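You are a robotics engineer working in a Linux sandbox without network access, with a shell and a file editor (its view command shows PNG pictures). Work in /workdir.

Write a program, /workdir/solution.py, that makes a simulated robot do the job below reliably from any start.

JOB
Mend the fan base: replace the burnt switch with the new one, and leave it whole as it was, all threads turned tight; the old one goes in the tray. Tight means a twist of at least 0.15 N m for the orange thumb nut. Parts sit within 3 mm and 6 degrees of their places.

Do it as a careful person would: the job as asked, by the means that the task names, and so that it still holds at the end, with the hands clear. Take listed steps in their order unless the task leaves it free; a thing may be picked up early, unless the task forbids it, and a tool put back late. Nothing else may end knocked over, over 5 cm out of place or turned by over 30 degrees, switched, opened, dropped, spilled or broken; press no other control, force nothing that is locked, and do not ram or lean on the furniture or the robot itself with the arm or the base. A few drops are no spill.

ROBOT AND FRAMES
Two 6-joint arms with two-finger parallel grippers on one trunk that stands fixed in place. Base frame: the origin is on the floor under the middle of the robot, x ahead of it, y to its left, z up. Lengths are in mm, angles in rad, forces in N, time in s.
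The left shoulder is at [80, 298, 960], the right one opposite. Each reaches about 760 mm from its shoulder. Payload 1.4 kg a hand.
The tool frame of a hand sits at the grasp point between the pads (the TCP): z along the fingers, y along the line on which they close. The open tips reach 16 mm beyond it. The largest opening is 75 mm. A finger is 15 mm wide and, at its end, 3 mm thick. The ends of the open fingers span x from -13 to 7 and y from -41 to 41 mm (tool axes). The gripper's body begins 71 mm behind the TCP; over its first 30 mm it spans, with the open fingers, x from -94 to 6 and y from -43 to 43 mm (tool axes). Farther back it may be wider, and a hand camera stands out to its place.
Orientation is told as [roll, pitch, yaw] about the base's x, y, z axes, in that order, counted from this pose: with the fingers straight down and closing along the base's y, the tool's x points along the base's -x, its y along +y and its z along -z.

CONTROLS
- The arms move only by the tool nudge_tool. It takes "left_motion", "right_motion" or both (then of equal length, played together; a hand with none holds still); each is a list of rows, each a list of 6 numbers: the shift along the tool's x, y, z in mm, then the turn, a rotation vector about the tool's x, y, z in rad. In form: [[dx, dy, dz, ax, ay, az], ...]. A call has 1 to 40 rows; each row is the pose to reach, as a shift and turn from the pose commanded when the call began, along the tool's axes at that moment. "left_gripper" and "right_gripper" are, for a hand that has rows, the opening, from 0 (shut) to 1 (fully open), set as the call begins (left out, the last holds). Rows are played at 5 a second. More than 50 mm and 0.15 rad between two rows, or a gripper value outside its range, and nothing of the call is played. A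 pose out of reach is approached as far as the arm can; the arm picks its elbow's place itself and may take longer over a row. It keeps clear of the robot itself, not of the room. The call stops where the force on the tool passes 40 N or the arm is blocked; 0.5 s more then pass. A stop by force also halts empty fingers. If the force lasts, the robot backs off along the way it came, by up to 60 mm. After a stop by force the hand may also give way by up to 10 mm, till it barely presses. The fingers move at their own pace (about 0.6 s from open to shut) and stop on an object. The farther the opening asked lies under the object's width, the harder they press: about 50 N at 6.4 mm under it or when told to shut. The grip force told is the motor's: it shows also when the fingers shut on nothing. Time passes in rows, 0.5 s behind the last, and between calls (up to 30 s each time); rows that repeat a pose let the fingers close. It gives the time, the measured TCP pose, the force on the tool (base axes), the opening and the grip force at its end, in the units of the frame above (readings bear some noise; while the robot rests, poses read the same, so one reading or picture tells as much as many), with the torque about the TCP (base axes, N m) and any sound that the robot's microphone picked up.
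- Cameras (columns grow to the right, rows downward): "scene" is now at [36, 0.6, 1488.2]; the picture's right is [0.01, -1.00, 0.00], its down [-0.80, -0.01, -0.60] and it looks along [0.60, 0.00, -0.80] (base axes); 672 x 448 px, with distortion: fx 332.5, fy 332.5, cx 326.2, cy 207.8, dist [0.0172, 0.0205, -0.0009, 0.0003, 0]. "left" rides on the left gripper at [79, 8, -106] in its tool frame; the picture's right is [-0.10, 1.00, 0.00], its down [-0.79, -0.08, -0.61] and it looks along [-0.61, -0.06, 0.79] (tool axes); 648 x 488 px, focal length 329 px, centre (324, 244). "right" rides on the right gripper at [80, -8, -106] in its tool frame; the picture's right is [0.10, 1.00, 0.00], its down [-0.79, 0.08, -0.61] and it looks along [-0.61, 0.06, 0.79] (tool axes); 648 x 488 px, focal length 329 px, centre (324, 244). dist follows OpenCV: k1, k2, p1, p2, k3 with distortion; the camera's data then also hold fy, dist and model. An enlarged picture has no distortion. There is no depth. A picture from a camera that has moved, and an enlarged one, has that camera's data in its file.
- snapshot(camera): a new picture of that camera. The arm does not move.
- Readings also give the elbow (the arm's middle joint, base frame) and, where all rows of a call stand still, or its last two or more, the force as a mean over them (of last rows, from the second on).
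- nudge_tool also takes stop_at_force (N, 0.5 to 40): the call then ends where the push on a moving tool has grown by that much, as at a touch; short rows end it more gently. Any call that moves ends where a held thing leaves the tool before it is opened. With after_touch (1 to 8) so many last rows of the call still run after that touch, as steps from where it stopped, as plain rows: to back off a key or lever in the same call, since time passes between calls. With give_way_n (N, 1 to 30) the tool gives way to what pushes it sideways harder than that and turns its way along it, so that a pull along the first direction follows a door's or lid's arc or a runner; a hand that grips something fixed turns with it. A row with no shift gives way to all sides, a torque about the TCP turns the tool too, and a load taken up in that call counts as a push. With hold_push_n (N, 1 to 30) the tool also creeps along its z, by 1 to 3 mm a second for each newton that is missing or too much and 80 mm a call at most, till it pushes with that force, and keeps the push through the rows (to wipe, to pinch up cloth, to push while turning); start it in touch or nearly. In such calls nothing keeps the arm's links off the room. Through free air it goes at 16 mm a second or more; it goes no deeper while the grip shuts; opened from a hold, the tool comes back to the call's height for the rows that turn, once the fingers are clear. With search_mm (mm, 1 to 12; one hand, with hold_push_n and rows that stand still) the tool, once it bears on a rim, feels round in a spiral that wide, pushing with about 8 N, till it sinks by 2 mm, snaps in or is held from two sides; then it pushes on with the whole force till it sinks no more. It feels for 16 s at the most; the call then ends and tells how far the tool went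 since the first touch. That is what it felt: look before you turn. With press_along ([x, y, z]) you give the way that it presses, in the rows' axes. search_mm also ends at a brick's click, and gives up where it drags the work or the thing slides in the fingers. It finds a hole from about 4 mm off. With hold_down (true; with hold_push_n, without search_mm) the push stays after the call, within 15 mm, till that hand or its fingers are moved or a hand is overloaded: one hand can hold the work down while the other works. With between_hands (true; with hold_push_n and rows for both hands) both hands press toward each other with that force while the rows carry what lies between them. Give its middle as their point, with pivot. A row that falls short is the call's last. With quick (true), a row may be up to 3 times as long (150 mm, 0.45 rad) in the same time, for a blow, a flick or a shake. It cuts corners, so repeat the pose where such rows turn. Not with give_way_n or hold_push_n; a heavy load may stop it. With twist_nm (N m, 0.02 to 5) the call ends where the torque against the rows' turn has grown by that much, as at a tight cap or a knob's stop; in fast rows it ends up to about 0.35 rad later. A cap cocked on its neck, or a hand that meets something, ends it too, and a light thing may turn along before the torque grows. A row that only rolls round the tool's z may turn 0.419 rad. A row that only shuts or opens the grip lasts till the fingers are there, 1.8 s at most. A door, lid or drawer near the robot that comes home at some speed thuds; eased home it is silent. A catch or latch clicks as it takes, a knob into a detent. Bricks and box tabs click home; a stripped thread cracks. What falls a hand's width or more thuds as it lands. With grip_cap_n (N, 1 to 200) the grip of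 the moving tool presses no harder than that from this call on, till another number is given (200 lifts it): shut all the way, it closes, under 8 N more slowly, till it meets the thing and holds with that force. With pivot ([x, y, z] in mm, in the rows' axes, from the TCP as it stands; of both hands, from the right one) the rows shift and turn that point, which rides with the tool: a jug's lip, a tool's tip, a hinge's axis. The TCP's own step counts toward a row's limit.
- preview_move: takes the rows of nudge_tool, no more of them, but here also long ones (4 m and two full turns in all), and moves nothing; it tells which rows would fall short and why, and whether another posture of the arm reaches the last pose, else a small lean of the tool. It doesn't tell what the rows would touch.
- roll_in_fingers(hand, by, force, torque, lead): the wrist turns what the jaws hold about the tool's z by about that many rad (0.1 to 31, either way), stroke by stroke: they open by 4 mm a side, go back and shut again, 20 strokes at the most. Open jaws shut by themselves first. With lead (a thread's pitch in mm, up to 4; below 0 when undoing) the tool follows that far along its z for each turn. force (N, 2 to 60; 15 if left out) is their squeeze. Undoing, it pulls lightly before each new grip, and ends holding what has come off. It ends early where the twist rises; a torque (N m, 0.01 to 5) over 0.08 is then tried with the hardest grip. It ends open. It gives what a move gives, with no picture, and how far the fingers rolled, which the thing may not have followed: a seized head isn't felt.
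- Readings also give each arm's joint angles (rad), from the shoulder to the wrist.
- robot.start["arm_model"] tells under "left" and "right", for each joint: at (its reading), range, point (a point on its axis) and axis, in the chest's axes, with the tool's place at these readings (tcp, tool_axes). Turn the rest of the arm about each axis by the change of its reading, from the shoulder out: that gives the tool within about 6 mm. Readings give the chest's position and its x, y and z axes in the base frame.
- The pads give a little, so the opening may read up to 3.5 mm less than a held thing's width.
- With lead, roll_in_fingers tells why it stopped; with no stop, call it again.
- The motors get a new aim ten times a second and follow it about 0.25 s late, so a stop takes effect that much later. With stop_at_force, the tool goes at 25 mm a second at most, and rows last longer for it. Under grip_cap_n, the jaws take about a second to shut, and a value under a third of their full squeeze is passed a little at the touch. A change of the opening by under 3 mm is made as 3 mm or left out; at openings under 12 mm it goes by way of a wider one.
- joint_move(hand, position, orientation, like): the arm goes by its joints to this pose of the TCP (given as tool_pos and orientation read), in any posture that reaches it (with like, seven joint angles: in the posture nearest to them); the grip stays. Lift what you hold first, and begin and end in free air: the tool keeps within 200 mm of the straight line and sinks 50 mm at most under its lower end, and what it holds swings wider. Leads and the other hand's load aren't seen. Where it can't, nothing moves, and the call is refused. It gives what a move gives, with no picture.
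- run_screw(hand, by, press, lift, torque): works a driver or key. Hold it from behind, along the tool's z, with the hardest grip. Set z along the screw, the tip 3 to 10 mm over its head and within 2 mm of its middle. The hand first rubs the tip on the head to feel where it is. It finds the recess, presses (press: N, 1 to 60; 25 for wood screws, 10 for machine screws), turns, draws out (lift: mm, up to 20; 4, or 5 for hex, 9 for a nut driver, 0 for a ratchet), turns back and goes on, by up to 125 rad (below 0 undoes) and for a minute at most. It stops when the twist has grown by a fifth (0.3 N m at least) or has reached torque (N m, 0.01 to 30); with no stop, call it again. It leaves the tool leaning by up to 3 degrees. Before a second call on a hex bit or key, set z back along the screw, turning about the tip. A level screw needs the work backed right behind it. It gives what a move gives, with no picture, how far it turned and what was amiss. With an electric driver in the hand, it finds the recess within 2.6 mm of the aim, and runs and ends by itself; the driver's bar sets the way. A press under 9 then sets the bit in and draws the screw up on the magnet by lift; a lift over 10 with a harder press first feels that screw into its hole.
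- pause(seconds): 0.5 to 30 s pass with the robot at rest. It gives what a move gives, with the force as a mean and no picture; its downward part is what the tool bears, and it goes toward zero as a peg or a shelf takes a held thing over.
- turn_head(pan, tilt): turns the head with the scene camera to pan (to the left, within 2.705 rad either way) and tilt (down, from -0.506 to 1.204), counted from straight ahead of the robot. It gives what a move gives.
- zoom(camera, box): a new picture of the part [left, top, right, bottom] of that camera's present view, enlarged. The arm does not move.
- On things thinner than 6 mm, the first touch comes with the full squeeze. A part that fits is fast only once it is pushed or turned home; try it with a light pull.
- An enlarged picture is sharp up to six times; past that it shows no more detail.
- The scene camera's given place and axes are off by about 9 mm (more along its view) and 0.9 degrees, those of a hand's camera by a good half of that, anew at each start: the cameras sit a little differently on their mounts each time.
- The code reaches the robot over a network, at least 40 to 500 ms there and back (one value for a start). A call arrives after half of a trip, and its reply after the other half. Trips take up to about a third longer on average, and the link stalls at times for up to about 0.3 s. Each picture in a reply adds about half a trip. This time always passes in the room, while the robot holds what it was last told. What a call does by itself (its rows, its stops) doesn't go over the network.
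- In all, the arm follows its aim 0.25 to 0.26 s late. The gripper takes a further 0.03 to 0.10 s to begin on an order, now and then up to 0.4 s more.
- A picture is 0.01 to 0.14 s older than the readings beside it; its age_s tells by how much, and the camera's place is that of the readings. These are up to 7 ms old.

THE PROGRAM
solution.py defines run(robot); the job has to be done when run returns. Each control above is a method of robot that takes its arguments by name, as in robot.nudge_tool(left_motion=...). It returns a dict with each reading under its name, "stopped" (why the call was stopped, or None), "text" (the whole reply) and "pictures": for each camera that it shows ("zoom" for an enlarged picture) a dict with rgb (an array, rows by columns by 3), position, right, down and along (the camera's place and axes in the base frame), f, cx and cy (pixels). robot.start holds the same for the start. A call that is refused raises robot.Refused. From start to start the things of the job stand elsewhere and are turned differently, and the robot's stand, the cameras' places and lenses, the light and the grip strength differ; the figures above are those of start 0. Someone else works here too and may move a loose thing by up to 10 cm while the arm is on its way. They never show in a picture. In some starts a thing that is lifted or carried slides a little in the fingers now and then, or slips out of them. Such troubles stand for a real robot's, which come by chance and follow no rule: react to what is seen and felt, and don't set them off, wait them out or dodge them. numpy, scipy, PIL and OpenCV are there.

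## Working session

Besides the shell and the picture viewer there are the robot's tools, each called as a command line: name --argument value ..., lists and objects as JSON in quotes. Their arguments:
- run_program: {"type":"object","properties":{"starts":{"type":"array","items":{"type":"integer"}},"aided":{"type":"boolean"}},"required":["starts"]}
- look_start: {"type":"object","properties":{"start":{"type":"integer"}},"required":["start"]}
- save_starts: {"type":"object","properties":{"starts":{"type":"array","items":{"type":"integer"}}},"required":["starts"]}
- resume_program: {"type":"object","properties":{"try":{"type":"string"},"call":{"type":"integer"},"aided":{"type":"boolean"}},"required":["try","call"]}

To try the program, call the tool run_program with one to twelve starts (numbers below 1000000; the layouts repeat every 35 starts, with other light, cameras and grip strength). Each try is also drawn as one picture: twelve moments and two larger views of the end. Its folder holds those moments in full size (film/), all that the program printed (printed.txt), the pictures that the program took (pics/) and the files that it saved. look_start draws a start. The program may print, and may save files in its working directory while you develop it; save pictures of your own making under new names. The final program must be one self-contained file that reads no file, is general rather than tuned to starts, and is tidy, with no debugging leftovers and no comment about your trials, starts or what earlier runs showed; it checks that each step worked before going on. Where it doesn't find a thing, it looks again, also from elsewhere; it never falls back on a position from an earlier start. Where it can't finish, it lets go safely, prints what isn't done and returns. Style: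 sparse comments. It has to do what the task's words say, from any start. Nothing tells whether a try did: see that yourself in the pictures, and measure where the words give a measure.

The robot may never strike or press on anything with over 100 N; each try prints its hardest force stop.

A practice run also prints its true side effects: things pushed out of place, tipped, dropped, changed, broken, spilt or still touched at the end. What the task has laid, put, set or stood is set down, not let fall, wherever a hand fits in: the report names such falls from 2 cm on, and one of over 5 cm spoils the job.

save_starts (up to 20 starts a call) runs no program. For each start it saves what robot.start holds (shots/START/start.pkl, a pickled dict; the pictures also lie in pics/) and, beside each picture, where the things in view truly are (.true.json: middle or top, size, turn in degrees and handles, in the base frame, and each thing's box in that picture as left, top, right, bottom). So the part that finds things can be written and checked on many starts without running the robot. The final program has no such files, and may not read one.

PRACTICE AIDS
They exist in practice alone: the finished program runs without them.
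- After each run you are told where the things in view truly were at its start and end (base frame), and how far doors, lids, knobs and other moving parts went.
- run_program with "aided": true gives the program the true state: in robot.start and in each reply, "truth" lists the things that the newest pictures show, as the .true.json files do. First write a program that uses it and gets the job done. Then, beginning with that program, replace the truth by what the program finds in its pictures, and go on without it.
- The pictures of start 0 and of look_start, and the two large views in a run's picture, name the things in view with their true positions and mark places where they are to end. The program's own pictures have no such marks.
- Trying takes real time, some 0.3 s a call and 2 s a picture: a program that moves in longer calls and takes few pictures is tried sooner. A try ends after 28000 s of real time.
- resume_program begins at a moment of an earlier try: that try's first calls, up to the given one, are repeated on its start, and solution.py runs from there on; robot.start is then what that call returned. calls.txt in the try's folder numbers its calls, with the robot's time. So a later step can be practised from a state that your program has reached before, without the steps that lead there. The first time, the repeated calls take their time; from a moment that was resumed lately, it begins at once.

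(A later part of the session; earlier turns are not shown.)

```bash
cd /workdir && cat src/j_job.py dev/devlog.py dev/main.py dev/mk.sh dev/ev.sh dev/lg.sh
```

```text
# ---------------------------------------------------------------- the job

TIGHT = 0.42  # as read; the joints' friction makes up about 0.1 N m of it


class Repair(Hands):
    """Takes the base apart, swaps the switches and puts it together again."""

    def insist(self, step, *things, tries=8):
        """Repeats a step until it reports that it is done."""
        troubles = []
        for _ in range(3 * tries):
            try:
                if step(*things):
                    return
            except (Trouble, self.room.robot.Refused) as trouble:
                troubles.append(trouble)
                trace('trouble', trouble)  # DEV
                self.recover()
                if len(troubles) == tries:
                    break
        raise Trouble(troubles[-1] if troubles else 'it did not come right')

    def carry(self, part, goal_for):
        """Gets a part into a hand, and gives the place to leave it at if that is its goal; else leaves it on the way."""
        plan = Plan(self.room, part, goal_for(self.room, part))
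        if part.arm is None and not self.take(part, *plan.grip()):
            return None
        target, last = plan.place()
        trace('place', part.name, target, last)  # DEV
        if last:
            return target
        self.put_down(part, target)
        return None

    def find(self, part):
        if part.lost:
            self.search(part)

    def set_aside(self, part):
        self.find(part)
        if part.arm is None and self.room.lying(part, part.pose) is not None and self.room.out_of_the_way(part):
            part.reserved = []
            return True
        target = self.carry(part, parking)
        if target is not None:
            self.put_down(part, target)
        return False

    def discard(self, part):
        self.find(part)
        if not self.room.in_tray(part):
            target = self.carry(part, tray_floor)
            if target is not None:
                self.put_down(part, target, in_tray=True)
        return self.room.in_tray(part)

    # ------------------------------------------------------------ seating

    def align(self, part, home, height, near):
        """Brings a held part to that height over its seat."""
        arm = part.arm
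        for k in range(3):
            arm.aim = raised(home, height) @ inv(part.in_hand)
            arm.settle(arm.aim, 0.75 * near)
            if not self.observe(part) or part is self.room.cover:
                self.observe_from_above(part)
            arm.aim = raised(home, height) @ inv(part.in_hand)
            miss = arm.miss(arm.aim)
            if np.linalg.norm(miss[:2]) < near and abs(miss[2]) < 3 and np.linalg.norm(miss[3:]) < (1 + near / 2) * DEG:
                return

    def height(self, part, home):
        return (part.arm.pose @ part.in_hand)[2, 3] - home[2, 3]

    def enter(self, part, home, push):
        """Lowers a held part into its seat; if it lands on the edge, it is lifted a little and tried beside."""
        arm = part.arm
        self.travel(arm, raised(home, part.lift) @ inv(part.in_hand))
        if not self.observe(part):
            self.observe_from_above(part)
        for aside in [(0, 0), (0, 0), (1.5, 0), (-1.5, 0), (0, 1.5), (0, -1.5)]:
            self.align(part, home @ shift(*aside), part.mouth + 4, 1.2)
            arm.heard = ''
            pressed = arm.sink(arm.aim, part.mouth + 18, push)
            trace('enter', part.name, arm.pose @ part.in_hand, self.height(part, home))  # DEV
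            if self.height(part, home) < part.mouth / 2 or part in self.room.nuts:
                return pressed
        raise Trouble(f'the {part.name} does not go into its seat')

    def put_back(self, part):
        self.find(part)
        home = self.carry(part, in_seat)
        if home is None:
            return False
        arm = part.arm
        pressed = self.enter(part, home, 5)
        if 'snap' not in arm.heard:
            arm.sink(pressed, 26, part.push)
        fast, arm.heard = part is not self.room.new or 'snap' in arm.heard, ''
        self.let_go(part)
        return self.check_seat(arm, part, home) and fast

    def check_seat(self, arm, part, expected):
        part.pose = expected
        self.locate(arm, part, 2)
        trace('seat', part.name, part.pose)  # DEV
        self.room.note_seat(part)
        return part.seated

    # ------------------------------------------------------------ thumb nuts

    def at_nut(self, nut, tools, more=0.):
        return raised(tools, PITCH * np.clip(nut.turns, 0, THREAD) + more)

    def come_to(self, nut, arm, stroke):
        """Brings the open hand down round a nut on its stud."""
        self.use(arm)
        self.travel(arm, raised(stroke[-1], 24), nut.opening(nut.widths[0]))
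        self.orient(arm)
        arm.follow(raised(stroke[::-1], 24), rest=1, turn=0.15)
        if not self.orient(arm):
            raise Trouble('the base is not to be seen')
        arm.aim = self.at_nut(nut, stroke[0])
        arm.settle(arm.aim, 1.2, 18)
        # Should the turning be broken off, the nut has to be looked at anew.
        nut.lost = True

    def turn(self, nut, arm, stroke, force, **stop):
        """Grips a nut and turns it; gives the part of the stroke that was made before the twist rose."""
        if arm.follow(self.at_nut(nut, stroke), 0, wait=1, turn=0.15, grip_cap_n=force, **stop):
            stroke = stroke[:np.clip(np.argmin([gap(T, arm.pose)[1] for T in stroke]) + 1, 2, len(stroke) - 1)]
        nut.turns += sweep(stroke)
        self.check_grip(arm, nut, nut.widths[0])
        return stroke

    def swing_back(self, nut, arm, stroke):
        begin = self.at_nut(nut, stroke[0])
        arm.follow([*self.at_nut(nut, stroke[::-1], 3), begin], nut.opening(nut.widths[0]), wait=1, turn=0.15)
        miss = np.linalg.norm(arm.miss(begin)[:3])
        if miss > 10:
            raise Trouble(f'the fingers caught on something by the {nut.name}')
        arm.steer(begin, [0.6, 0.6, 0.6, 0, 0, 0])
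        if miss > 2.5:
            arm.settle(begin, 1.5)

    def lift_off(self, nut, arm, stroke):
        """Pulls lightly at the nut at the end of a stroke, and keeps it if it comes off."""
        held = self.between_pads(arm, nut, arm.pose @ inv(stroke[-1]) @ turned(nut.home, 2 * np.pi * sweep(stroke)))
        if not arm.pull(7):
            return False
        self.hold(arm, nut, held, nut.widths[0])
        arm.follow([raised(stroke[-1], nut.lift)], rest=1, step=8)
        self.measure(nut)
        return True

    def undo(self, nut):
        arm, stroke = stroke_for(self.room, nut)
        self.come_to(nut, arm, stroke)
        while nut.turns < 2 * THREAD:
            self.turn(nut, arm, stroke, nut.squeeze if nut.turns > 0.6 else 45)
            if nut.turns > THREAD - 0.3 and self.lift_off(nut, arm, stroke):
                return
            self.swing_back(nut, arm, stroke)
        raise Trouble(f'the {nut.name} does not come off')

    def take_off(self, nut):
        self.find(nut)
        if nut.seated:
            self.undo(nut)
        return self.set_aside(nut)

    def start_thread(self, nut):
        """Sets a nut on its stud and gives it a first turn under a light push."""
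        home = self.carry(nut, on_stud)
        if home is None:
            return
        arm = nut.arm
        pressed = self.enter(nut, home, nut.push)
        stroke = about(nut, np.arange(22) * -8 * DEG)
        costs = ease(arm, self.room.terrain(), stroke @ home @ inv(nut.in_hand), nut.opening(nut.width), 18)
        stroke = stroke[:max(7, np.r_[costs > 4, True].argmax())] @ pressed
        arm.follow(stroke, turn=0.15)
        trace('started', arm.pose @ nut.in_hand)  # DEV
        self.let_go(nut)
        if self.check_seat(arm, nut, raised(nut.home, THREAD * PITCH)):
            nut.turns = THREAD + sweep(stroke)

    def tighten(self, nut, arm, stroke):
        """Turns on slowly with a hard grip; gives whether the nut got tight."""
        arm.shut(45)
        self.check_grip(arm, nut, nut.widths[0])
        stroke = about(nut, np.arange(min(20, int(-sweep(stroke) * 120))) * -3 * DEG) @ stroke[0]
        for k, T in enumerate(stroke[1:], 2):
            arm.follow([self.at_nut(nut, T)])
            if arm.torque[2] > TIGHT:
                arm.follow([self.at_nut(nut, stroke[k - 2])], nut.opening(nut.widths[0]), wait=1)
                return True
        nut.turns += sweep(stroke)
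        self.swing_back(nut, arm, stroke)
        return False

    def put_on(self, nut):
        self.find(nut)
        if not nut.seated:
            self.start_thread(nut)
            return False
        arm, stroke = stroke_for(self.room, nut)
        stroke, proof = stroke[::-1], nut.turns - 1
        self.come_to(nut, arm, stroke)
        while nut.turns > -2.5:
            made = self.turn(nut, arm, stroke, nut.squeeze, twist_nm=0.15)
            if nut.turns < proof:
                proof = -np.inf
                if self.lift_off(nut, arm, made):
                    raise Trouble(f'the {nut.name} has not caught its thread')
            self.swing_back(nut, arm, made)
            if len(made) < len(stroke) and self.tighten(nut, arm, stroke):
                trace('tight', nut.turns)  # DEV
                arm.follow([raised(arm.pose, 22)], rest=1, step=8)
                nut.lost = False
                if self.check_seat(arm, nut, nut.home) and nut.turns < 2.5:
                    return True
                if nut.seated:
                    self.undo(nut)
                raise Trouble(f'the {nut.name} binds before it is down')
        raise Trouble(f'the {nut.name} does not get tight')

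    # ------------------------------------------------------------ all of it

    def get_ready(self):
        room = self.room
        for arm in room.arms:
            if arm.frame is None:
                arm.calibrate(View(room.robot.start['pictures'][arm.hand]))
        for arm in sorted(room.arms, key=lambda arm: arm.pose[2, 3]):
            self.rest(arm)
        if not room.top.any():
            room.survey()
        self.search(room.new)
        for part in (room.cover, room.battery):
            goal = parking(room, part)
            costs = Plan(room, part, goal).costs(goal.poses).min((1, 2)) + goal.costs
            part.reserved = placed(part.shape.solids, goal.poses[costs.argmin()])
        return True

    def withdraw(self):
        """Sets down what a hand still holds, and takes the hands away."""
        for part in self.room.parts:
            if part.arm:
                self.set_aside(part)
                return False
        for arm in self.room.arms:
            self.rest(arm)
        return True

    def steps(self):
        room = self.room
        return [('find the parts', self.get_ready),
                *[(f'take off the {nut.name}', self.take_off, nut) for nut in room.nuts],
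                ('take off the cover', self.set_aside, room.cover),
                ('take out the battery', self.set_aside, room.battery),
                ('put the burnt switch in the tray', self.discard, room.burnt),
                ('fit the new switch', self.put_back, room.new),
                ('put the battery back', self.put_back, room.battery),
                ('put the cover back', self.put_back, room.cover),
                *[(f'screw on the {nut.name}', self.put_on, nut) for nut in room.nuts]]


def run(robot):
    repair = Repair(Room(robot))
    steps = repair.steps()
    for k, (_, *step) in enumerate(steps):
        try:
            repair.insist(*step)
        except Trouble as trouble:
            print(f'Stopped: {trouble}. Not done: {"; ".join(left[0] for left in steps[k:])}.')
            break
    else:
        print('The switch is replaced and the base is whole again.')
    try:
        repair.insist(repair.withdraw, tries=3)
    except Trouble as trouble:
        print(f'The hands are not clear: {trouble}.')


import pickle, time, os, traceback
np.set_printoptions(precision=2,suppress=True,linewidth=220)
LOGF=open('log.txt','w')
ROOM=[None]
def log(*a):
    print(*a,file=LOGF,flush=True)
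def FF():
    return np.eye(4) if ROOM[0] is None or ROOM[0].base.pose is None else ROOM[0].base.pose
def rel(T):
    return (inv(FF())@T)[:3,3]
def show(T):
    return f"{rel(T).round(1)} tilt {np.degrees(tilt(T)):.1f} yaw {np.degrees(heading(inv(FF())@T)):.1f}"
def tw(T):
    x=untwist(T); return f"{x[:3].round(1)} {np.degrees(x[3:]).round(1)}"
def overlay(tag,view,shape,T):
    if not DRAW: return
    im=np.ascontiguousarray(view.rgb[...,::-1]).copy()
    e=shape.edges(inv(T)[:3,3]).seen(view,T)
    for u in view.project(apply(T,e.P)):
        if np.abs(u).max()<1e4: cv2.circle(im,tuple(int(x) for x in np.round(u*16)),14,(255,0,255),-1,cv2.LINE_AA,4)
    os.makedirs('ov',exist_ok=True); cv2.imwrite(f'ov/{CALLS[0]:04d}_{tag}.jpg',im)
DRAW=True
CALLS=[0]; TROUBLES=[]
def trace(kind,*a):
    c=f'{CALLS[0]:4d}'
    if kind=='send':
        arm,n,grip,opt=a; r=arm.reply
        extra={k:v for k,v in r.items() if not k.startswith(('left_','right_','chest','head p','truth','text','pictures')) and k!='t' and v is not None and 'joints allow' not in k}
        opt={k:v for k,v in opt.items() if 'gripper' not in k}
        log(f"{c} {r['t']:.0f} {arm.hand[0]} n{n}",'' if grip is None else f'g{grip:.0f}',rel(arm.pose).round(1),'lag',(arm.reading[:3,3]-arm.cmd[:3,3]).round(1),np.degrees(rotvec(arm.reading[:3,:3]@arm.cmd[:3,:3].T)).round(1),'F',arm.force.round(1),'M',arm.torque,'w',arm.width,opt or '',extra or '')
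    elif kind=='sight':
        arm,view,fit,exp,shape=a
        tool=arm.true_of(view.reading); new=tool@arm.mount@exp@inv(fit.T)@inv(arm.mount)
        name=next((t.name for t in [ROOM[0].base,ROOM[0].tray]+ROOM[0].parts if t.shape is shape),'?')
        log(c,'  sight',name,round(fit.share,2),fit.count,'change',(new[:3,3]-tool[:3,3]).round(1),np.degrees(rotvec(new[:3,:3]@tool[:3,:3].T)).round(2))
        if fit.count: overlay('sight',view,shape,fit.T)
    elif kind=='measure':
        part,view,fit=a
        log(c,'  measure',part.name,round(fit.share,2),fit.count,'change',tw(part.arm.mount@fit.T@inv(part.in_hand))); overlay('measure',view,part.shape,fit.T)
    elif kind=='above':
        part,view,fit=a
        log(c,'  above',part.name,round(fit.share,2),fit.count,show(view.cam@fit.T),'was',show(part.arm.pose@part.in_hand)); overlay('above',view,part.shape,fit.T)
    elif kind=='matches': log(c,'    likeness',round(a[2],2))
    elif kind=='mount': log(c,'mount',a[0].hand,a[1][:3,3],round(a[2],2))
    elif kind=='search':
        log(c,'search',a[0].name,round(a[1],2),'' if a[2] is None else show(a[2]))
        if a[2] is not None: overlay('search',a[3],a[0].shape,inv(a[3].cam)@a[2])
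    elif kind=='recognise':
        part,view,score,T,like,share=a
        log(c,'recognise',part.name,round(like,2),round(share,2),'' if T is None else show(T))
        if T is not None: overlay('rec',view,part.shape,inv(view.cam)@T)
    elif kind=='plan':
        plan,cost,arm,G,w,op=a; T=plan.part.pose@G
        log(c,'PLAN',plan.part.name,'from',show(plan.part.pose),arm.hand,'width',w,op,'roll',round(np.degrees(T[2,1])),'lean',round(np.degrees(np.arcsin(-T[2,0]))),'cost',round(cost,2),'stops' if plan.stops is not None else '')
    elif kind=='trouble': log(c,'TROUBLE',a[0]); TROUBLES.append(CALLS[0])
    elif kind=='checkpoint': checkpoint(*a)
    else: log(c,kind.upper(),*[show(x) if isinstance(x,np.ndarray) and x.shape==(4,4) else x for x in a])
class Counted:
    def __init__(s,robot): s._r=robot
    def __getattr__(s,k):
        v=getattr(s._r,k)
        if k in('start','Refused'): return v
        def f(*a,**kw):
            r=v(*a,**kw); CALLS[0]+=1; return r
        return f
PK=('pose','home','in_hand','width','seated','lost','turns','doubt')
def all_parts(R): return R.parts
def dump(R):
    return dict(calls=CALLS[0],head=R.head,table=R.table,bare=np.packbits(R.bare),top=np.packbits(R.top),things=[t.pose for t in (R.base,R.tray,R.leaflet)],
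        clutter=[t.solids[0].corners for t in R.clutter],frame={k:v for k,v in R.frame.__dict__.items() if k in('f','c','h','w','told','cam','white')},
        parts=[dict({k:getattr(p,k,None) for k in PK},arm=p.arm and p.arm.hand,reserved=[s.corners for s in p.reserved]) for p in all_parts(R)],
        arms=[{k:v for k,v in A.__dict__.items() if k not in('robot','reply','frame')} for A in R.arms],
        frames=[{k:v for k,v in A.frame.__dict__.items() if k in('f','c','h','w','told','cam','white')} for A in R.arms])
def bare_view(d):
    v=View.__new__(View); v.white=150; v.__dict__.update(d); return v
def restore(R,d):
    CALLS[0]=d['calls']; R.head,R.table=d['head'],d['table']; n=R.bare.size
    R.bare,R.top=(np.unpackbits(d[k])[:n].reshape(R.bare.shape)>0 for k in('bare','top'))
    for t,T in zip((R.base,R.tray,R.leaflet),d['things']): t.pose=T
    for c in d['clutter']: R.add_clutter(Solid(c))
    if len(d['parts'])==8: d['parts']=d['parts'][:3]+d['parts'][5:]
    R.frame=bare_view(d['frame'])
    for A,s,f in zip(R.arms,d['arms'],d['frames']): A.__dict__.update(s); A.frame=bare_view(f)
    for p,s in zip(all_parts(R),d['parts']):
        p.__dict__.update({k:v for k,v in s.items() if v is not None or k not in('turns','doubt')}); p.arm=next((A for A in R.arms if A.hand==s['arm']),None); p.reserved=[Solid(c) for c in s['reserved']]
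def checkpoint(step):
    log('CHECKPOINT',step,'call',CALLS[0]); pickle.dump(dict(dump(ROOM[0]),step=step),open(f'state{step}.pkl','wb'))
def run(robot):
    robot=Counted(robot); t0=time.process_time()
    R=ROOM[0]=Room(robot); J=Repair(R); first=0
    if RESUME:
        d=pickle.load(open(RESUME,'rb')); restore(R,d); first=d['step']
    try:
        for k,(name,*step) in enumerate(J.steps()):
            if k<first: continue
            if k>=LAST: break
            log('=====',k,name)
            J.insist(*step,tries=TRIES)
            checkpoint(k+1)
        J.insist(J.withdraw,tries=3)
        print('done',CALLS[0],'troubles',TROUBLES)
    except Exception as e:
        log(traceback.format_exc()); print('failed',k,CALLS[0],repr(e),TROUBLES)
    log('cpu',time.process_time()-t0)
#!/bin/sh
# usage: mk.sh [resume pickle] ; env LAST, TRIES
cd /workdir
cat src/*.py dev/devlog.py > solution.py
echo "RESUME='$1'; LAST=${LAST:-99}; TRIES=${TRIES:-6}" >> solution.py
cat dev/main.py >> solution.py
#!/bin/sh
# ev.sh run [from] [to]: events only
sh /workdir/dev/lg.sh $1 ${2:-0} ${3:-99999} 400 | grep "=====\|TROUBLE\|PLAN\|PLACE\|SEAT\|ENTER\|TIGHT\|STARTED\|recognise\|search\|stopped" | sed -e 's/ thumb nut//; s/.* [lr] n[0-9]* .*stopped.: .\(.*\)/  & /; s/lag.*stopped.: /ST /' | cut -c1-${4:-125}
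#!/bin/sh
# lg.sh run from to  : log lines by call number
awk -v a=$2 -v b=$3 '{n=$1+0; if(n>0)c=n; if(c>=a&&c<=b)print}' runs/$1/log.txt | sed -e "s/; the commanded pose is now the measured one//; s/  */ /g; s/\[ /[/g; s/ \]/]/g; s/{'grip_cap_n': \([0-9]*\)}/cap\1/" | cut -c1-${4:-170}
```

```bash
cd /workdir && sh dev/ev.sh 023_start0 | cut -c1-130
```

```text
===== 0 find the parts
 7 search leaflet 1.0 [250.1 10.7 -0.9] tilt 0.0 yaw 0.7
 7 search tray 0.82 [17.4 -252.9 1.2] tilt 0.0 yaw 4.6
 10 recognise new switch 0.78 0.84 [6.2 -351.1 1.] tilt 89.5 yaw 176.1
 16 recognise new switch 0.8 0.86 [4.9 -347.7 6.3] tilt 90.4 yaw 176.1
===== 1 take off the near
 70 PLACE near [-26.7 177.6 -0.5] tilt 0.0 yaw 134.4 True
===== 2 take off the far
 258 PLACE far [-157.1 -45. -0.5] tilt 0.0 yaw -30.6 True
===== 3 take off the cover
 274 PLAN cover from [0. 0. 80.] tilt 0.0 yaw 0.0 left width 37 59 roll 0 lean -10 cost 1.91 
 293 PLACE cover [7. 337.3 4.] tilt 0.0 yaw 29.4 True
===== 4 take out the battery
 308 PLAN battery from [0. 0. 63.] tilt 0.0 yaw 0.0 left width 24 46 roll 0 lean 0 cost 1.81 
 336 PLACE battery [-106.2 226.5 3.] tilt 0.0 yaw -150.6 True
===== 5 put the burnt switch in the tray
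 354 PLAN burnt switch from [0. -4. 39.] tilt 0.0 yaw -90.0 left width 16.0 30.0 roll 0 lean 35 cost 1.82 
 384 PLACE burnt switch [12.7 -249. 11.1] tilt 0.0 yaw -40.4 True
===== 6 fit the new switch
 408 PLAN new switch from [4.9 -347.7 8.2] tilt 90.0 yaw 175.9 right width 34.0 48.0 roll 0 lean 0 cost 8.95 stops
 431 PLACE new switch [-21.5 -392.4 8.2] tilt 90.0 yaw -15.6 False
 450 PLAN new switch from [-21.4 -392. 8.2] tilt 90.0 yaw -15.8 right width 34.0 48.0 roll 0 lean 50 cost 5.6 stops
 469 PLACE new switch [-161.6 -146. 7.1] tilt 5.0 yaw 59.4 False
   470 805 r n23 [-166.7 -137.9 51.2] ST 'stopped in row 23 (right hand): the held thing left the tool', 'stopped in row 23 (
 470 TROUBLE the right arm: stopped in row 23 (right hand): the held thing left the tool
 478 recognise new switch 0.67 0.78 [-182.3 -134.1 5.4] tilt 90.9 yaw 29.3
 478 PLAN new switch from [-182.3 -134.1 8.2] tilt 90.0 yaw 28.8 left width 34.0 48.0 roll 0 lean 50 cost 5.2 stops
 498 PLACE new switch [-162.5 -120.9 7.1] tilt 5.0 yaw -45.6 False
 520 PLAN new switch from [-161.5 -119.4 7.1] tilt 0.0 yaw -46.6 left width 16.0 30.0 roll 0 lean 10 cost 0.26 
 547 PLACE new switch [0. -4. 39.] tilt 0.0 yaw -90.0 True
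 571 ENTER new switch [0.3 -4.5 38.6] tilt 0.1 yaw -90.4 -0.39150725241051987
 583 SEAT new switch [0.4 -4.1 38.6] tilt 0.9 yaw -90.3
===== 7 put the battery back
 583 PLAN battery from [-106.2 226.6 3.] tilt 0.0 yaw -150.3 left width 24 46 roll 0 lean 0 cost 0.16 
 606 PLACE battery [0. 0. 63.] tilt 0.0 yaw 0.0 True
 631 ENTER battery [-0.7 -1.2 61.1] tilt 0.3 yaw 0.4 -1.8981121940070125
 641 SEAT battery [0.8 -0.6 62.5] tilt 0.6 yaw 0.3
===== 8 put the cover back
 641 PLAN cover from [10.6 339.8 4.] tilt 0.0 yaw 29.5 left width 37 59 roll 0 lean -10 cost 0.36 
 671 PLACE cover [0. 0. 80.] tilt 0.0 yaw 0.0 True
 713 ENTER cover [-0.5 -0.9 78.] tilt 0.1 yaw 0.3 -2.019664471790975
 722 SEAT cover [0.1 -0.1 81.9] tilt 0.6 yaw 0.2
===== 9 screw on the near
 722 PLAN near from [-25.4 178. -0.5] tilt 0.0 yaw 134.4 left width 25.5 39.5 roll 0 lean -15 cost 0.14 
 752 PLACE near [-56. 68. 80.] tilt 0.0 yaw 120.0 True
 764 ENTER near [-56. 67.3 88.8] tilt 0.2 yaw 120.4 8.77193215231523
 765 STARTED [-56.7 67.6 88.9] tilt 1.1 yaw 73.9
 773 SEAT near [-55.8 69. 86.5] tilt 5.5 yaw -0.2
   839 1299 l n24 g0 [-59.3 66.1 99.8] ST 'stopped in row 8 (left hand): the torque grew by the amount asked', 'stopped in ro
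 854 TIGHT -0.06666666666667251
 857 SEAT near [-56.5 67.6 80.5] tilt 0.6 yaw 0.6
===== 10 screw on the far
 857 PLAN far from [-156.7 -48. -0.5] tilt 0.0 yaw -31.7 left width 25.5 39.5 roll 0 lean 30 cost 0.62 
 861 TROUBLE the far is not where it was
 871 recognise far 0.55 0.94 [-188.3 29. 2.1] tilt 1.1 yaw -0.8
 874 recognise far 0.6 0.32 [-178.4 27.7 3.9] tilt 84.1 yaw 89.9
 874 PLAN far from [-178.4 27.7 12.4] tilt 90.0 yaw -30.1 left width 25.5 39.5 roll 8 lean 49 cost 4.82 stops
 879 recognise far 0 0 
 879 TROUBLE the far is not where it was
 885 recognise far 0.68 0.88 [-189.9 24. 15.9] tilt 179.9 yaw 34.9
 885 PLAN far from [-189.9 24. 13.8] tilt 180.0 yaw 140.2 left width 25.5 39.5 roll 0 lean 0 cost 13.85 stops
 904 PLACE far [-42.2 241.6 13.8] tilt 177.5 yaw -104.8 False
 922 PLAN far from [-43.5 242.3 13.8] tilt 180.0 yaw -54.2 left width 25.5 39.5 roll 0 lean -35 cost 10.15 stops
 942 PLACE far [-72.2 331.1 12.8] tilt 92.5 yaw -1.0 False
 967 PLAN far from [-83.7 329.9 12.4] tilt 90.0 yaw -0.3 left width 25.5 39.5 roll -8 lean -30 cost 4.68 stops
 997 TROUBLE the fingers missed the far
1002 PLAN far from [-87.8 329.7 12.4] tilt 90.0 yaw -1.3 left width 25.5 39.5 roll -8 lean -30 cost 6.17 stops
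1007 recognise far 0.5 0.89 [-102.4 312.3 8.3] tilt 86.0 yaw 26.5
1007 PLAN far from [-102.4 312.3 12.4] tilt 90.0 yaw 26.5 left width 25.5 39.5 roll 6 lean 50 cost 4.58 stops
1042 PLACE far [-57.2 288.8 -0.4] tilt 10.0 yaw 14.4 False
1062 recognise far 0 0 
1062 TROUBLE the far is not where it was
1068 recognise far 0 0 
1072 recognise far 0.82 0.95 [-63.7 286.9 2.] tilt 1.2 yaw -0.7
1075 recognise far 0.74 0.78 [-60.7 289.2 13.5] tilt 177.6 yaw 16.9
1075 PLAN far from [-61. 289.2 13.8] tilt 180.0 yaw 64.5 left width 25.5 39.5 roll 0 lean -35 cost 10.89 stops
1080 recognise far 0 0 
1080 TROUBLE the far is not where it was
1087 recognise far 0 0 
1091 recognise far 0.83 0.98 [-63.5 287.3 16.3] tilt 178.8 yaw 141.1
1094 recognise far 0.73 0.77 [-61.4 289.2 -0.7] tilt 2.3 yaw 1.9
1094 PLAN far from [-61.1 289.2 -0.5] tilt 0.0 yaw 1.9 left width 25.5 39.5 roll 0 lean 25 cost 0.55 
1129 PLACE far [56. -68. 80.] tilt 0.0 yaw -40.0 True
1160 ENTER far [56.2 -68.2 90.4] tilt 0.6 yaw -39.8 10.448430118298347
1161 STARTED [65.1 -68.6 90.7] tilt 2.1 yaw -85.9
1169 recognise far 0 0 
1170 recognise far 0 0 
1170 TROUBLE the far is not where it was
```

```bash
cd /workdir && ls runs/023_start0/pics | awk -F_ '$1>=850 && $1<=1175' | tr '\n' ' '; cat dev/mont.py; tail -5 runs/023_start0/calls.txt
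```

```text
1000_zoom.json 1000_zoom.png 1002_left.json 1002_left.png 1003_zoom.json 1003_zoom.png 1024_left.json 1024_left.png 1025_zoom.json 1025_zoom.png 1027_left.json 1027_left.png 1028_zoom.json 1028_zoom.png 1041_left.json 1041_left.png 1042_zoom.json 1042_zoom.png 1063_left.json 1063_left.png 1064_zoom.json 1064_zoom.png 1065_left.json 1065_left.png 1066_zoom.json 1066_zoom.png 1068_left.json 1068_left.png 1069_zoom.json 1069_zoom.png 1082_left.json 1082_left.png 1083_zoom.json 1083_zoom.png 1101_zoom.json 1101_zoom.png 1103_left.json 1103_left.png 1104_zoom.json 1104_zoom.png 1118_left.json 1118_left.png 1119_zoom.json 1119_zoom.png 1120_left.json 1120_left.png 1121_zoom.json 1121_zoom.png 1126_left.json 1126_left.png 1127_zoom.json 1127_zoom.png 1131_scene.json 1131_scene.png 1132_zoom.json 1132_zoom.png 1134_left.json 1134_left.png 1135_zoom.json 1135_zoom.png 1137_left.json 1137_left.png 1138_zoom.json 1138_zoom.png 1139_left.json 1139_left.png 1140_zoom.json 1140_zoom.png 1146_left.json 1146_left.png 1147_zoom.json 1147_zoom.png 1150_scene.json 1150_scene.png 1151_zoom.json 1151_zoom.png 1153_left.json 1153_left.png 1154_zoom.json 1154_zoom.png 1156_left.json 1156_left.png 1157_zoom.json 1157_zoom.png 1170_left.json 1170_left.png 1171_zoom.json 1171_zoom.png 912_left.json 912_left.png 913_zoom.json 913_zoom.png 915_left.json 915_left.png 916_zoom.json 916_zoom.png 917_left.json 917_left.png 923_left.json 923_left.png 927_scene.json 927_scene.png 928_zoom.json 928_zoom.png 930_left.json 930_left.png 931_zoom.json 931_zoom.png 933_left.json 933_left.png 934_zoom.json 934_zoom.png 935_left.json 935_left.png 936_zoom.json 936_zoom.png 941_left.json 941_left.png 942_zoom.json 942_zoom.png 944_left.json 944_left.png 945_zoom.json 945_zoom.png 950_left.json 950_left.png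 951_zoom.json 951_zoom.png 961_zoom.json 961_zoom.png 963_left.json 963_left.png 964_zoom.json 964_zoom.png 978_left.json 978_left.png 979_zoom.json 979_zoom.png 982_left.json 982_left.png 983_zoom.json 983_zoom.png 989_left.json 989_left.png 990_zoom.json 990_zoom.png import sys
from PIL import Image, ImageDraw
# mont.py out cols scale files...
out,cols,sc=sys.argv[1],int(sys.argv[2]),float(sys.argv[3]); fs=sys.argv[4:]
ims=[Image.open(f).convert('RGB') for f in fs]
w=int(max(i.width for i in ims)*sc); h=int(max(i.height for i in ims)*sc)
W=Image.new('RGB',(w*cols,h*((len(ims)+cols-1)//cols)))
for j,im in enumerate(ims):
    im=im.resize((int(im.width*sc),int(im.height*sc)),Image.LANCZOS)
    ImageDraw.Draw(im).text((3,3),fs[j].split('/')[-1],fill=(255,255,0))
    W.paste(im,(w*(j%cols),h*(j//cols)))
W.save(out)
1170 1671.7 s zoom
1171 1673.3 s nudge_tool
1172 1674.1 s nudge_tool
1173 1675.0 s nudge_tool
1174 1676.5 s nudge_tool
```

```bash
cd /workdir/runs/023_start0/pics && python ../../../dev/mont.py /tmp/m.png 4 0.6 934_zoom.png 936_zoom.png 945_zoom.png 1025_zoom.png 1028_zoom.png 1042_zoom.png 1064_zoom.png 1066_zoom.png 1069_zoom.png 1083_zoom.png 1101_zoom.png 1104_zoom.png
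```

```text
(no output)
```

View /tmp/m.png

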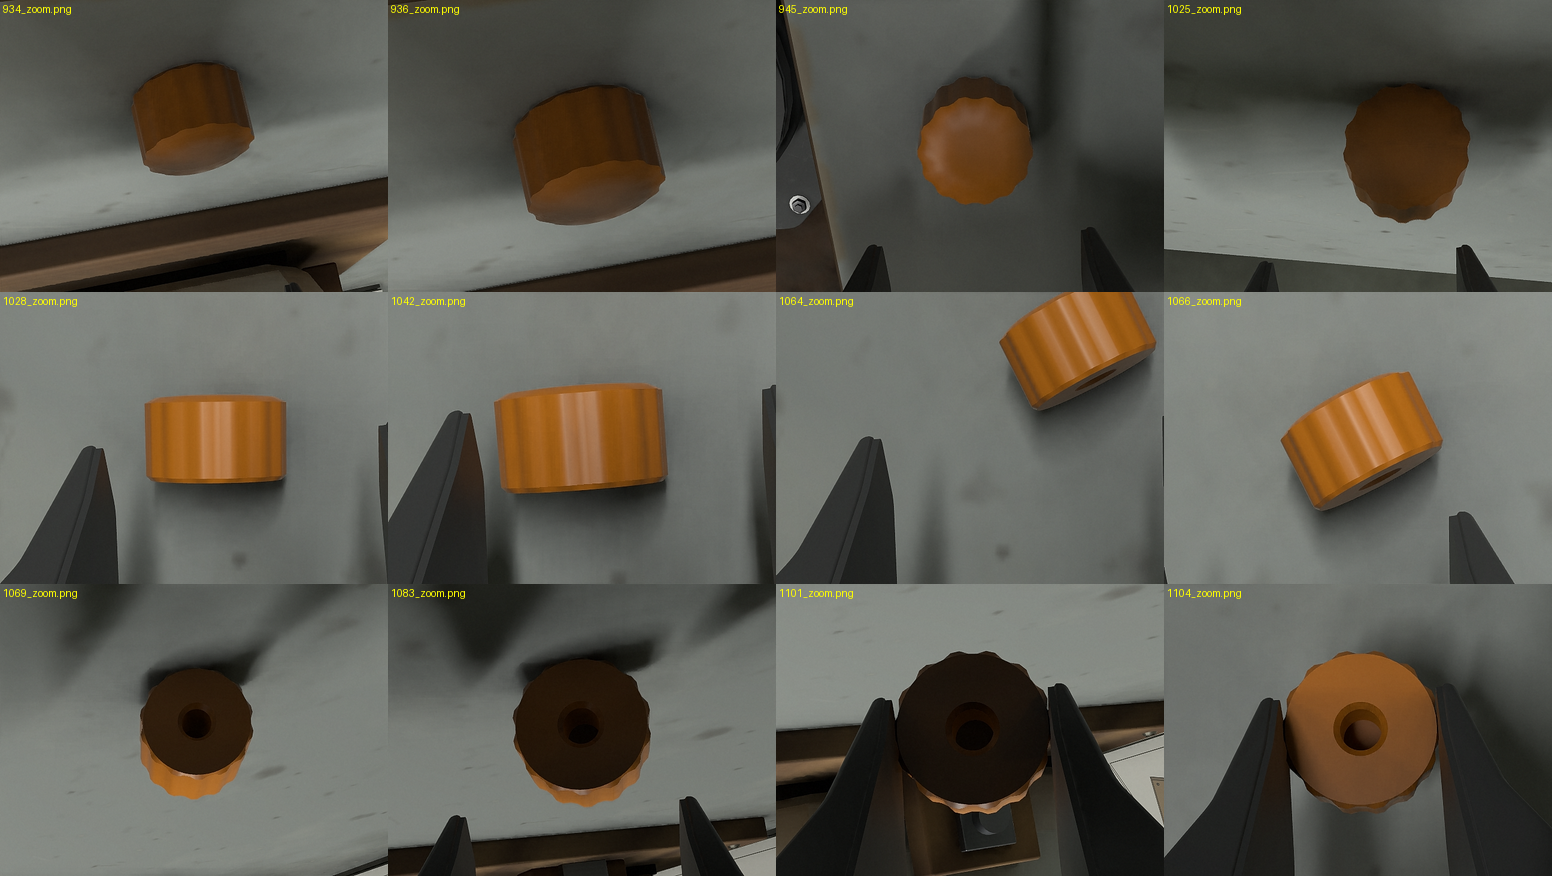

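```bash
cd /workdir && sh dev/lg.sh 023_start4 520 600 190 | grep -v "likeness" | head -90
```

```text
 520 above cover 0.59 121 [-4.9 -2.5 133.8] tilt 0.8 yaw 0.2 was [-2.5 -3. 132.6] tilt 0.7 yaw 0.5
 521 870 l n3 [10.2 -0.8 127.9] lag [8. -0.6 0.6] [0.4 -2.4 -0.5] F [1.8 0.6 0.9] M [0.06 -0.01 -0.04] w 36.8 
 522 870 l n1 [11.1 -1.1 125.8] lag [14.5 -1.1 1.5] [0.3 -4. -1.] F [3.7 0.2 2.6] M [0.11 -0.12 -0.07] w 36.8 
 523 871 l n1 [12. -1.2 122.4] lag [21.7 -1.7 2.] [0.1 -5.6 -1.5] F [5.1 0. 6.3] M [0.23 -0.09 -0.06] w 36.8 
 524 872 l n1 [11.9 -1. 121.2] lag [21.7 -2. 4.5] [0.3 -5.6 -1.6] F [3.5 0.6 10.9] M [-0.11 0.03 -0.13] w 37.0 
 525 873 l n1 [11.9 0.5 120.5] lag [21.7 -1. 5.7] [0.7 -5.6 -1.8] F [5.3 0.2 14.5] M [-0.29 0.07 -0.1] w 37.0 
 526 874 l n1 [12. 1.4 119.6] lag [21.8 0.5 6.3] [1.2 -6. -2.] F [4.2 -0.5 13.4] M [-0.22 0.05 -0.11] w 36.8 
 527 875 l n2 [11.9 -0.3 121.6] lag [21.7 0.1 -0.] [1. -5.5 -2.2] F [2.2 2.5 0.7] M [0.13 -0.18 -0.21] w 36.8 
 528 876 l n1 [11.9 -0.3 121.2] lag [21.7 0.2 2.6] [0.9 -5.5 -2.3] F [4.8 0.7 3.3] M [0.2 -0.13 -0.25] w 36.8 
 529 876 l n1 [12.5 -0.6 120.2] lag [22.3 -0. 2.3] [0.8 -5.6 -2.5] F [4.4 0.3 4.8] M [0.26 -0.12 -0.22] w 36.8 
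 530 877 l n1 [12.5 -0.5 119.8] lag [22.3 -0. 4.] [0.8 -5.6 -2.8] F [4.4 -0.4 7.5] M [0.33 -0.1 -0.2] w 36.8 
 531 878 l n1 [12.5 -0.8 119.2] lag [22.3 -0.4 4.4] [0.8 -5.4 -2.7] F [2.6 1.4 9.9] M [-0.14 0.03 -0.28] w 36.8 
 532 879 l n1 [12.4 -0.8 119.1] lag [22.2 -0.6 4.8] [0.7 -5.5 -2.7] F [4.6 0.9 9.7] M [-0.07 -0.02 -0.29] w 36.8 
 533 sight fan base 1.0 93 change [2.7 4.1 -1.9] [0.32 -0. 0.39]
 534 measure cover 0.45 72 change [-0.8 0.7 -3.6] [-0.7 -1.5 0.4]
 535 above cover 0.69 138 [16.9 2.6 99.4] tilt 2.9 yaw -0.2 was [15.2 1.2 99.3] tilt 3.1 yaw 0.0
 536 880 l n2 [14.2 -2.5 119.1] lag [26.4 -2.4 -0.1] [0.1 -6.6 -2.8] F [4.7 1.6 0.7] M [0.13 -0.22 -0.29] w 36.8 
 537 881 l n1 [14.5 -2.2 118.4] lag [26.7 -3.3 2.2] [-0.2 -6.7 -2.8] F [5.9 0.1 3.4] M [0.12 -0.09 -0.23] w 36.8 
 538 882 l n1 [14.4 -2.4 117.8] lag [26.7 -4.4 2.9] [-0.2 -6.5 -2.9] F [5. 1. 9.6] M [-0.2 -0.08 -0.37] w 36.8 
 539 883 l n1 [14.4 -1.3 116.9] lag [26.7 -4.4 5.] [-0. -6.6 -3.1] F [4.6 -1. 15.6] M [-0.26 0. -0.4] w 37.0 
 540 884 l n1 [14.5 -0.2 116.4] lag [26.8 -3.6 6.] [0.3 -6.7 -3.3] F [5.3 0.1 14.3] M [-0.23 -0.03 -0.32] w 37.0 
 541 884 l n1 [14.6 0.4 116.2] lag [26.9 -2.6 6.8] [0.7 -6.7 -3.4] F [4.3 -0.5 15.5] M [-0.34 0. -0.45] w 37.0 
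 542 886 l n2 [15. -0.2 117.4] lag [27.3 -2.3 -0.] [0.8 -6.8 -3.5] F [4.1 0.7 0.8] M [0.18 -0.22 -0.28] w 36.8 
 543 886 l n1 [14.6 0. 117.1] lag [26.9 -1.6 2.7] [0.9 -6.8 -3.5] F [5.8 -2.3 11.5] M [0.07 -0.16 -0.41] w 36.8 
 544 887 l n1 [14.5 -0.2 117.] lag [26.8 -1.2 2.9] [1. -6.8 -3.5] F [4.2 0. 7.] M [-0.09 -0.11 -0.33] w 36.8 
 545 888 l n1 [14.4 -0.3 116.7] lag [26.7 -0.9 5.1] [1.1 -6.8 -3.5] F [4.9 0.6 9.2] M [-0.09 -0.13 -0.37] w 36.8 
 546 889 l n1 [14.6 -0.4 116.] lag [26.9 -0.6 5.7] [1.2 -6.6 -3.3] F [3.1 1.4 11.2] M [-0.09 -0.05 -0.29] w 36.8 
 547 890 l n1 [14.6 -0.7 115.6] lag [26.9 -0.6 6.1] [1.2 -6.5 -3.3] F [4.4 0.8 13.3] M [-0.19 -0.04 -0.4] w 37.0 
 548 sight fan base 1.0 93 change [0.2 -0.3 0.5] [-0.02 -0.05 -0.01]
 549 measure cover 0.62 91 change [-0.2 -0.2 0.6] [0.3 -0.3 -0.6]
 550 above cover 0.88 170 [17.3 -1.5 98.] tilt 2.8 yaw 0.1 was [16.7 -1.1 97.2] tilt 2.9 yaw 0.6
 551 891 l n2 [14.7 -1.3 117.5] lag [27.4 -1.7 -0.3] [0.9 -6.6 -3.2] F [7.4 -0.1 2.] M [0.19 -0.17 -0.33] w 36.8 
 552 892 l n1 [14.5 -1. 117.] lag [27.2 -2.2 2.2] [0.6 -6.7 -3.3] F [8.1 -0.6 6.9] M [0.03 -0.15 -0.31] w 36.8 
 553 893 l n1 [14.5 -0.9 117.] lag [27.2 -2.7 2.7] [0.3 -6.8 -3.3] F [6.6 -0.7 7.7] M [0. -0.09 -0.29] w 36.8 
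 554 894 l n1 [14.6 -0.9 116.1] lag [27.3 -3.2 4.4] [0.3 -6.5 -3.2] F [3.7 1.9 8.8] M [-0.22 -0.08 -0.39] w 36.8 
 555 894 l n1 [14.6 -0.4 115.8] lag [27.3 -3.2 5.1] [0.2 -6.5 -3.2] F [5.9 -1.5 14.5] M [-0.17 0.01 -0.4] w 37.0 
 556 895 l n1 [14.5 -0.2 115.4] lag [27.2 -3.1 5.6] [0.1 -6.6 -3.2] F [5.8 0.2 13.9] M [-0.25 -0.02 -0.36] w 37.0 
 557 896 l n2 [14.4 -0.4 117.8] lag [27.1 -3.4 -0.4] [0. -6.6 -3.2] F [3.6 1.3 0.] M [0.1 -0.21 -0.3] w 36.8 
 558 897 l n1 [14.3 -0.5 117.] lag [27. -3.6 1.7] [-0. -6.6 -3.1] F [6.2 1.1 2.9] M [0.14 -0.18 -0.29] w 36.8 
 559 898 l n1 [14.4 -0.5 116.8] lag [27.1 -3.8 2.] [-0.1 -6.6 -3.1] F [6.3 0.5 2.8] M [0.13 -0.12 -0.33] w 36.8 
 560 899 l n1 [14.7 -0.4 116.1] lag [27.4 -4. 3.8] [-0.1 -6.7 -3.1] F [4.9 0.3 8.9] M [-0.13 -0.1 -0.34] w 36.8 
 561 899 l n1 [14.6 0.1 115.8] lag [27.3 -3.6 4.5] [0.1 -6.7 -3.1] F [5. -1.5 13.5] M [-0.21 -0.1 -0.37] w 36.8 
 562 900 l n1 [14.1 0.4 115.7] lag [26.8 -3.1 5.2] [0.3 -6.8 -3.] F [4.3 0.2 10.3] M [-0.23 0. -0.34] w 36.8 
 563 sight fan base 1.0 92 change [0.2 -0. -0.1] [0.03 -0.01 -0.]
 564 measure cover 0.55 79 change [-0. -0.3 0.3] [-0. 0.3 -1.]
 565 above cover 0.62 118 [16.8 -0.4 98.5] tilt 3.5 yaw 0.5 was [16.8 -0.1 97.4] tilt 3.5 yaw 1.0
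 566 902 l n1 [14.5 2.3 115.] lag [27. -1.3 8.2] [0.9 -7.1 -2.9] F [3.8 1. 16.1] M [-0.3 0.04 -0.25] w 37.0 
 566 ENTER cover [16.2 2.2 98.] tilt 3.8 yaw 0.2 18.02908654460748
 567 903 l n2 [14.8 1.5 117.6] lag [27.3 -2.1 -0.2] [0.4 -6.7 -2.7] F [5.2 1.6 0.5] M [0.08 -0.22 -0.28] w 36.8 
 568 904 l n1 [14.7 1.7 117.] lag [27.2 -1. 2.2] [0.6 -6.6 -2.6] F [5.7 1.7 1.8] M [0.18 -0.15 -0.28] w 36.8 
 569 904 l n1 [14.8 1.4 116.2] lag [27.3 -0.3 2.5] [0.8 -6.8 -2.7] F [7. 0.8 4.1] M [0.12 -0.09 -0.2] w 36.8 
 570 905 l n1 [14.5 0.5 115.8] lag [27. -0.4 4.8] [1. -6.9 -2.7] F [5.8 0.7 9.5] M [-0.2 -0.03 -0.24] w 36.8 
 571 906 l n1 [14.4 -0. 115.5] lag [26.9 -0.7 5.9] [1.1 -7. -2.6] F [6.4 -0.2 11.5] M [0.01 -0.01 -0.22] w 37.0 
 572 907 l n1 [14.6 -0.2 115.] lag [27.1 -1.1 6.7] [1. -7. -2.6] F [6.3 -0.3 15.3] M [-0.17 0.06 -0.23] w 37.0 
 573 908 l n2 [14.7 -0.7 116.5] lag [27.2 -2. 0.1] [0.6 -7. -2.6] F [5.2 0.7 1.4] M [0.18 -0.18 -0.21] w 36.8 
 574 909 l n1 [14.7 -0.7 115.9] lag [27.2 -2.7 2.5] [0.2 -6.9 -2.6] F [6.2 0.9 6.] M [-0.07 -0.06 -0.16] w 36.8 
 575 910 l n1 [14.6 -0.9 115.7] lag [27.1 -3.5 2.6] [-0.2 -6.8 -2.6] F [5. 1.1 6.6] M [-0.1 -0.11 -0.2] w 36.8 
 576 910 l n1 [14.5 -0.9 115.3] lag [27. -4.4 4.5] [-0.3 -6.9 -2.6] F [5.9 -0.7 12.1] M [-0.23 -0.03 -0.27] w 36.8 
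 577 911 l n1 [14.5 0.4 115.2] lag [27. -3.9 5.6] [-0.3 -7. -2.5] F [4.8 0.2 12.2] M [-0.18 -0.05 -0.23] w 37.0 
 578 912 l n1 [14.4 0.9 114.8] lag [26.9 -3.3 6.2] [0. -7. -2.6] F [4.3 -0.1 16.] M [-0.32 0.04 -0.22] w 37.0 
 579 sight fan base 1.0 92 change [-0.2 -0.4 0.3] [0.01 0.01 -0.04]
 580 measure cover 0.53 77 change [0.3 -0.2 0.7] [-0.1 -0.1 -0.8]
 581 above cover 0.64 123 [17. 1.2 97.7] tilt 3.8 yaw 0.1 was [16.5 0.4 97.5] tilt 3.8 yaw 0.8
 582 914 l n2 [14.3 0.8 118.2] lag [27.1 -1.8 0.9] [0.2 -6.8 -2.4] F [3.9 1.4 1.9] M [0.12 -0.21 -0.24] w 36.8 
 583 914 l n1 [14.3 -0. 116.6] lag [27.1 -1.6 2.3] [0.6 -6.9 -2.3] F [5. 1.6 3.9] M [0.15 -0.09 -0.21] w 36.8 
 584 916 l n1 [14.3 -0.4 116.4] lag [27.1 -1.4 2.5] [0.9 -6.9 -2.2] F [4.8 1.9 2.9] M [0.03 -0.12 -0.22] w 36.8 
 585 916 l n1 [14.2 -0.2 116.] lag [27. -0.9 4.5] [0.9 -6.9 -2.1] F [5.9 -0.1 11.6] M [-0.2 -0.06 -0.05] w 36.8 
 586 917 l n1 [14.2 -1.1 115.6] lag [27. -1.3 5.3] [0.8 -6.8 -2.] F [4.7 0.2 11.1] M [-0.14 -0.08 -0.1] w 36.8 
 587 918 l n1 [14.2 -1.2 115.5] lag [27. -1.6 6.2] [0.7 -6.9 -1.9] F [6.1 -1.1 13.8] M [-0.04 0.02 -0.13] w 37.0 
 588 919 l n2 [14.7 -2.1 117.4] lag [27.4 -2.7 -0.] [0.3 -6.7 -1.9] F [5.4 1.3 0.6] M [0.09 -0.24 -0.19] w 36.8 
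 589 920 l n1 [14.7 -2.3 116.5] lag [27.4 -3.8 2.1] [-0.1 -7. -1.9] F [6.9 0.1 5.5] M [-0.16 -0.13 -0.09] w 36.8 
 590 920 l n1 [14.7 -2.2 116.2] lag [27.4 -4.7 2.2] [-0.3 -6.9 -1.8] F [4.2 1.6 5.6] M [-0.05 -0.13 -0.13] w 36.8 
 591 921 l n1 [14.4 -1.8 115.9] lag [27.2 -5.2 4.2] [-0.4 -6.9 -1.8] F [5.9 -1.7 11.5] M [-0.12 -0.01 -0.04] w 36.8 
 592 922 l n1 [14.4 -0.6 115.6] lag [27.2 -4.7 5.1] [-0.3 -7. -1.7] F [5.1 -1.7 15.5] M [-0.38 0.05 -0.12] w 37.0 
 593 923 l n1 [14.2 0.8 115.5] lag [27. -3.1 6.] [0.1 -7.1 -1.7] F [6.1 -1. 13.4] M [-0.22 0.15 0.04] w 37.0 
 594 sight fan base 1.0 93 change [0.1 0. -0.1] [0.04 -0. 0.02]
 595 measure cover 0.63 91 change [-0. -0.7 0.3] [-0.1 -0.8 -0.3]
 596 above cover 0.68 130 [17.2 2.1 97.9] tilt 3.9 yaw -0.1 was [16.6 1.5 97.7] tilt 3.9 yaw 0.3
 597 925 l n2 [13.8 -0.7 118.1] lag [26.5 -2.9 0.3] [0. -6.8 -1.9] F [3.9 1.9 3.1] M [0.05 -0.19 -0.05] w 36.8 
 598 926 l n1 [14.6 -1.6 116.7] lag [27.2 -3.4 1.9] [0.1 -6.8 -1.8] F [5.6 1.5 3.5] M [0.14 -0.22 -0.11] w 36.8 
 599 926 l n1 [14.7 -2.1 116.2] lag [27.3 -4.1 1.8] [0. -6.8 -1.9] F [5.4 0.8 4.1] M [0.01 -0.26 -0.05] w 36.8 
 600 927 l n1 [14.8 -1.4 116.] lag [27.4 -3.9 3.7] [0. -6.9 -1.9] F [6.5 -1.2 11.1] M [-0.08 -0.04 -0.05] w 36.8 
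```

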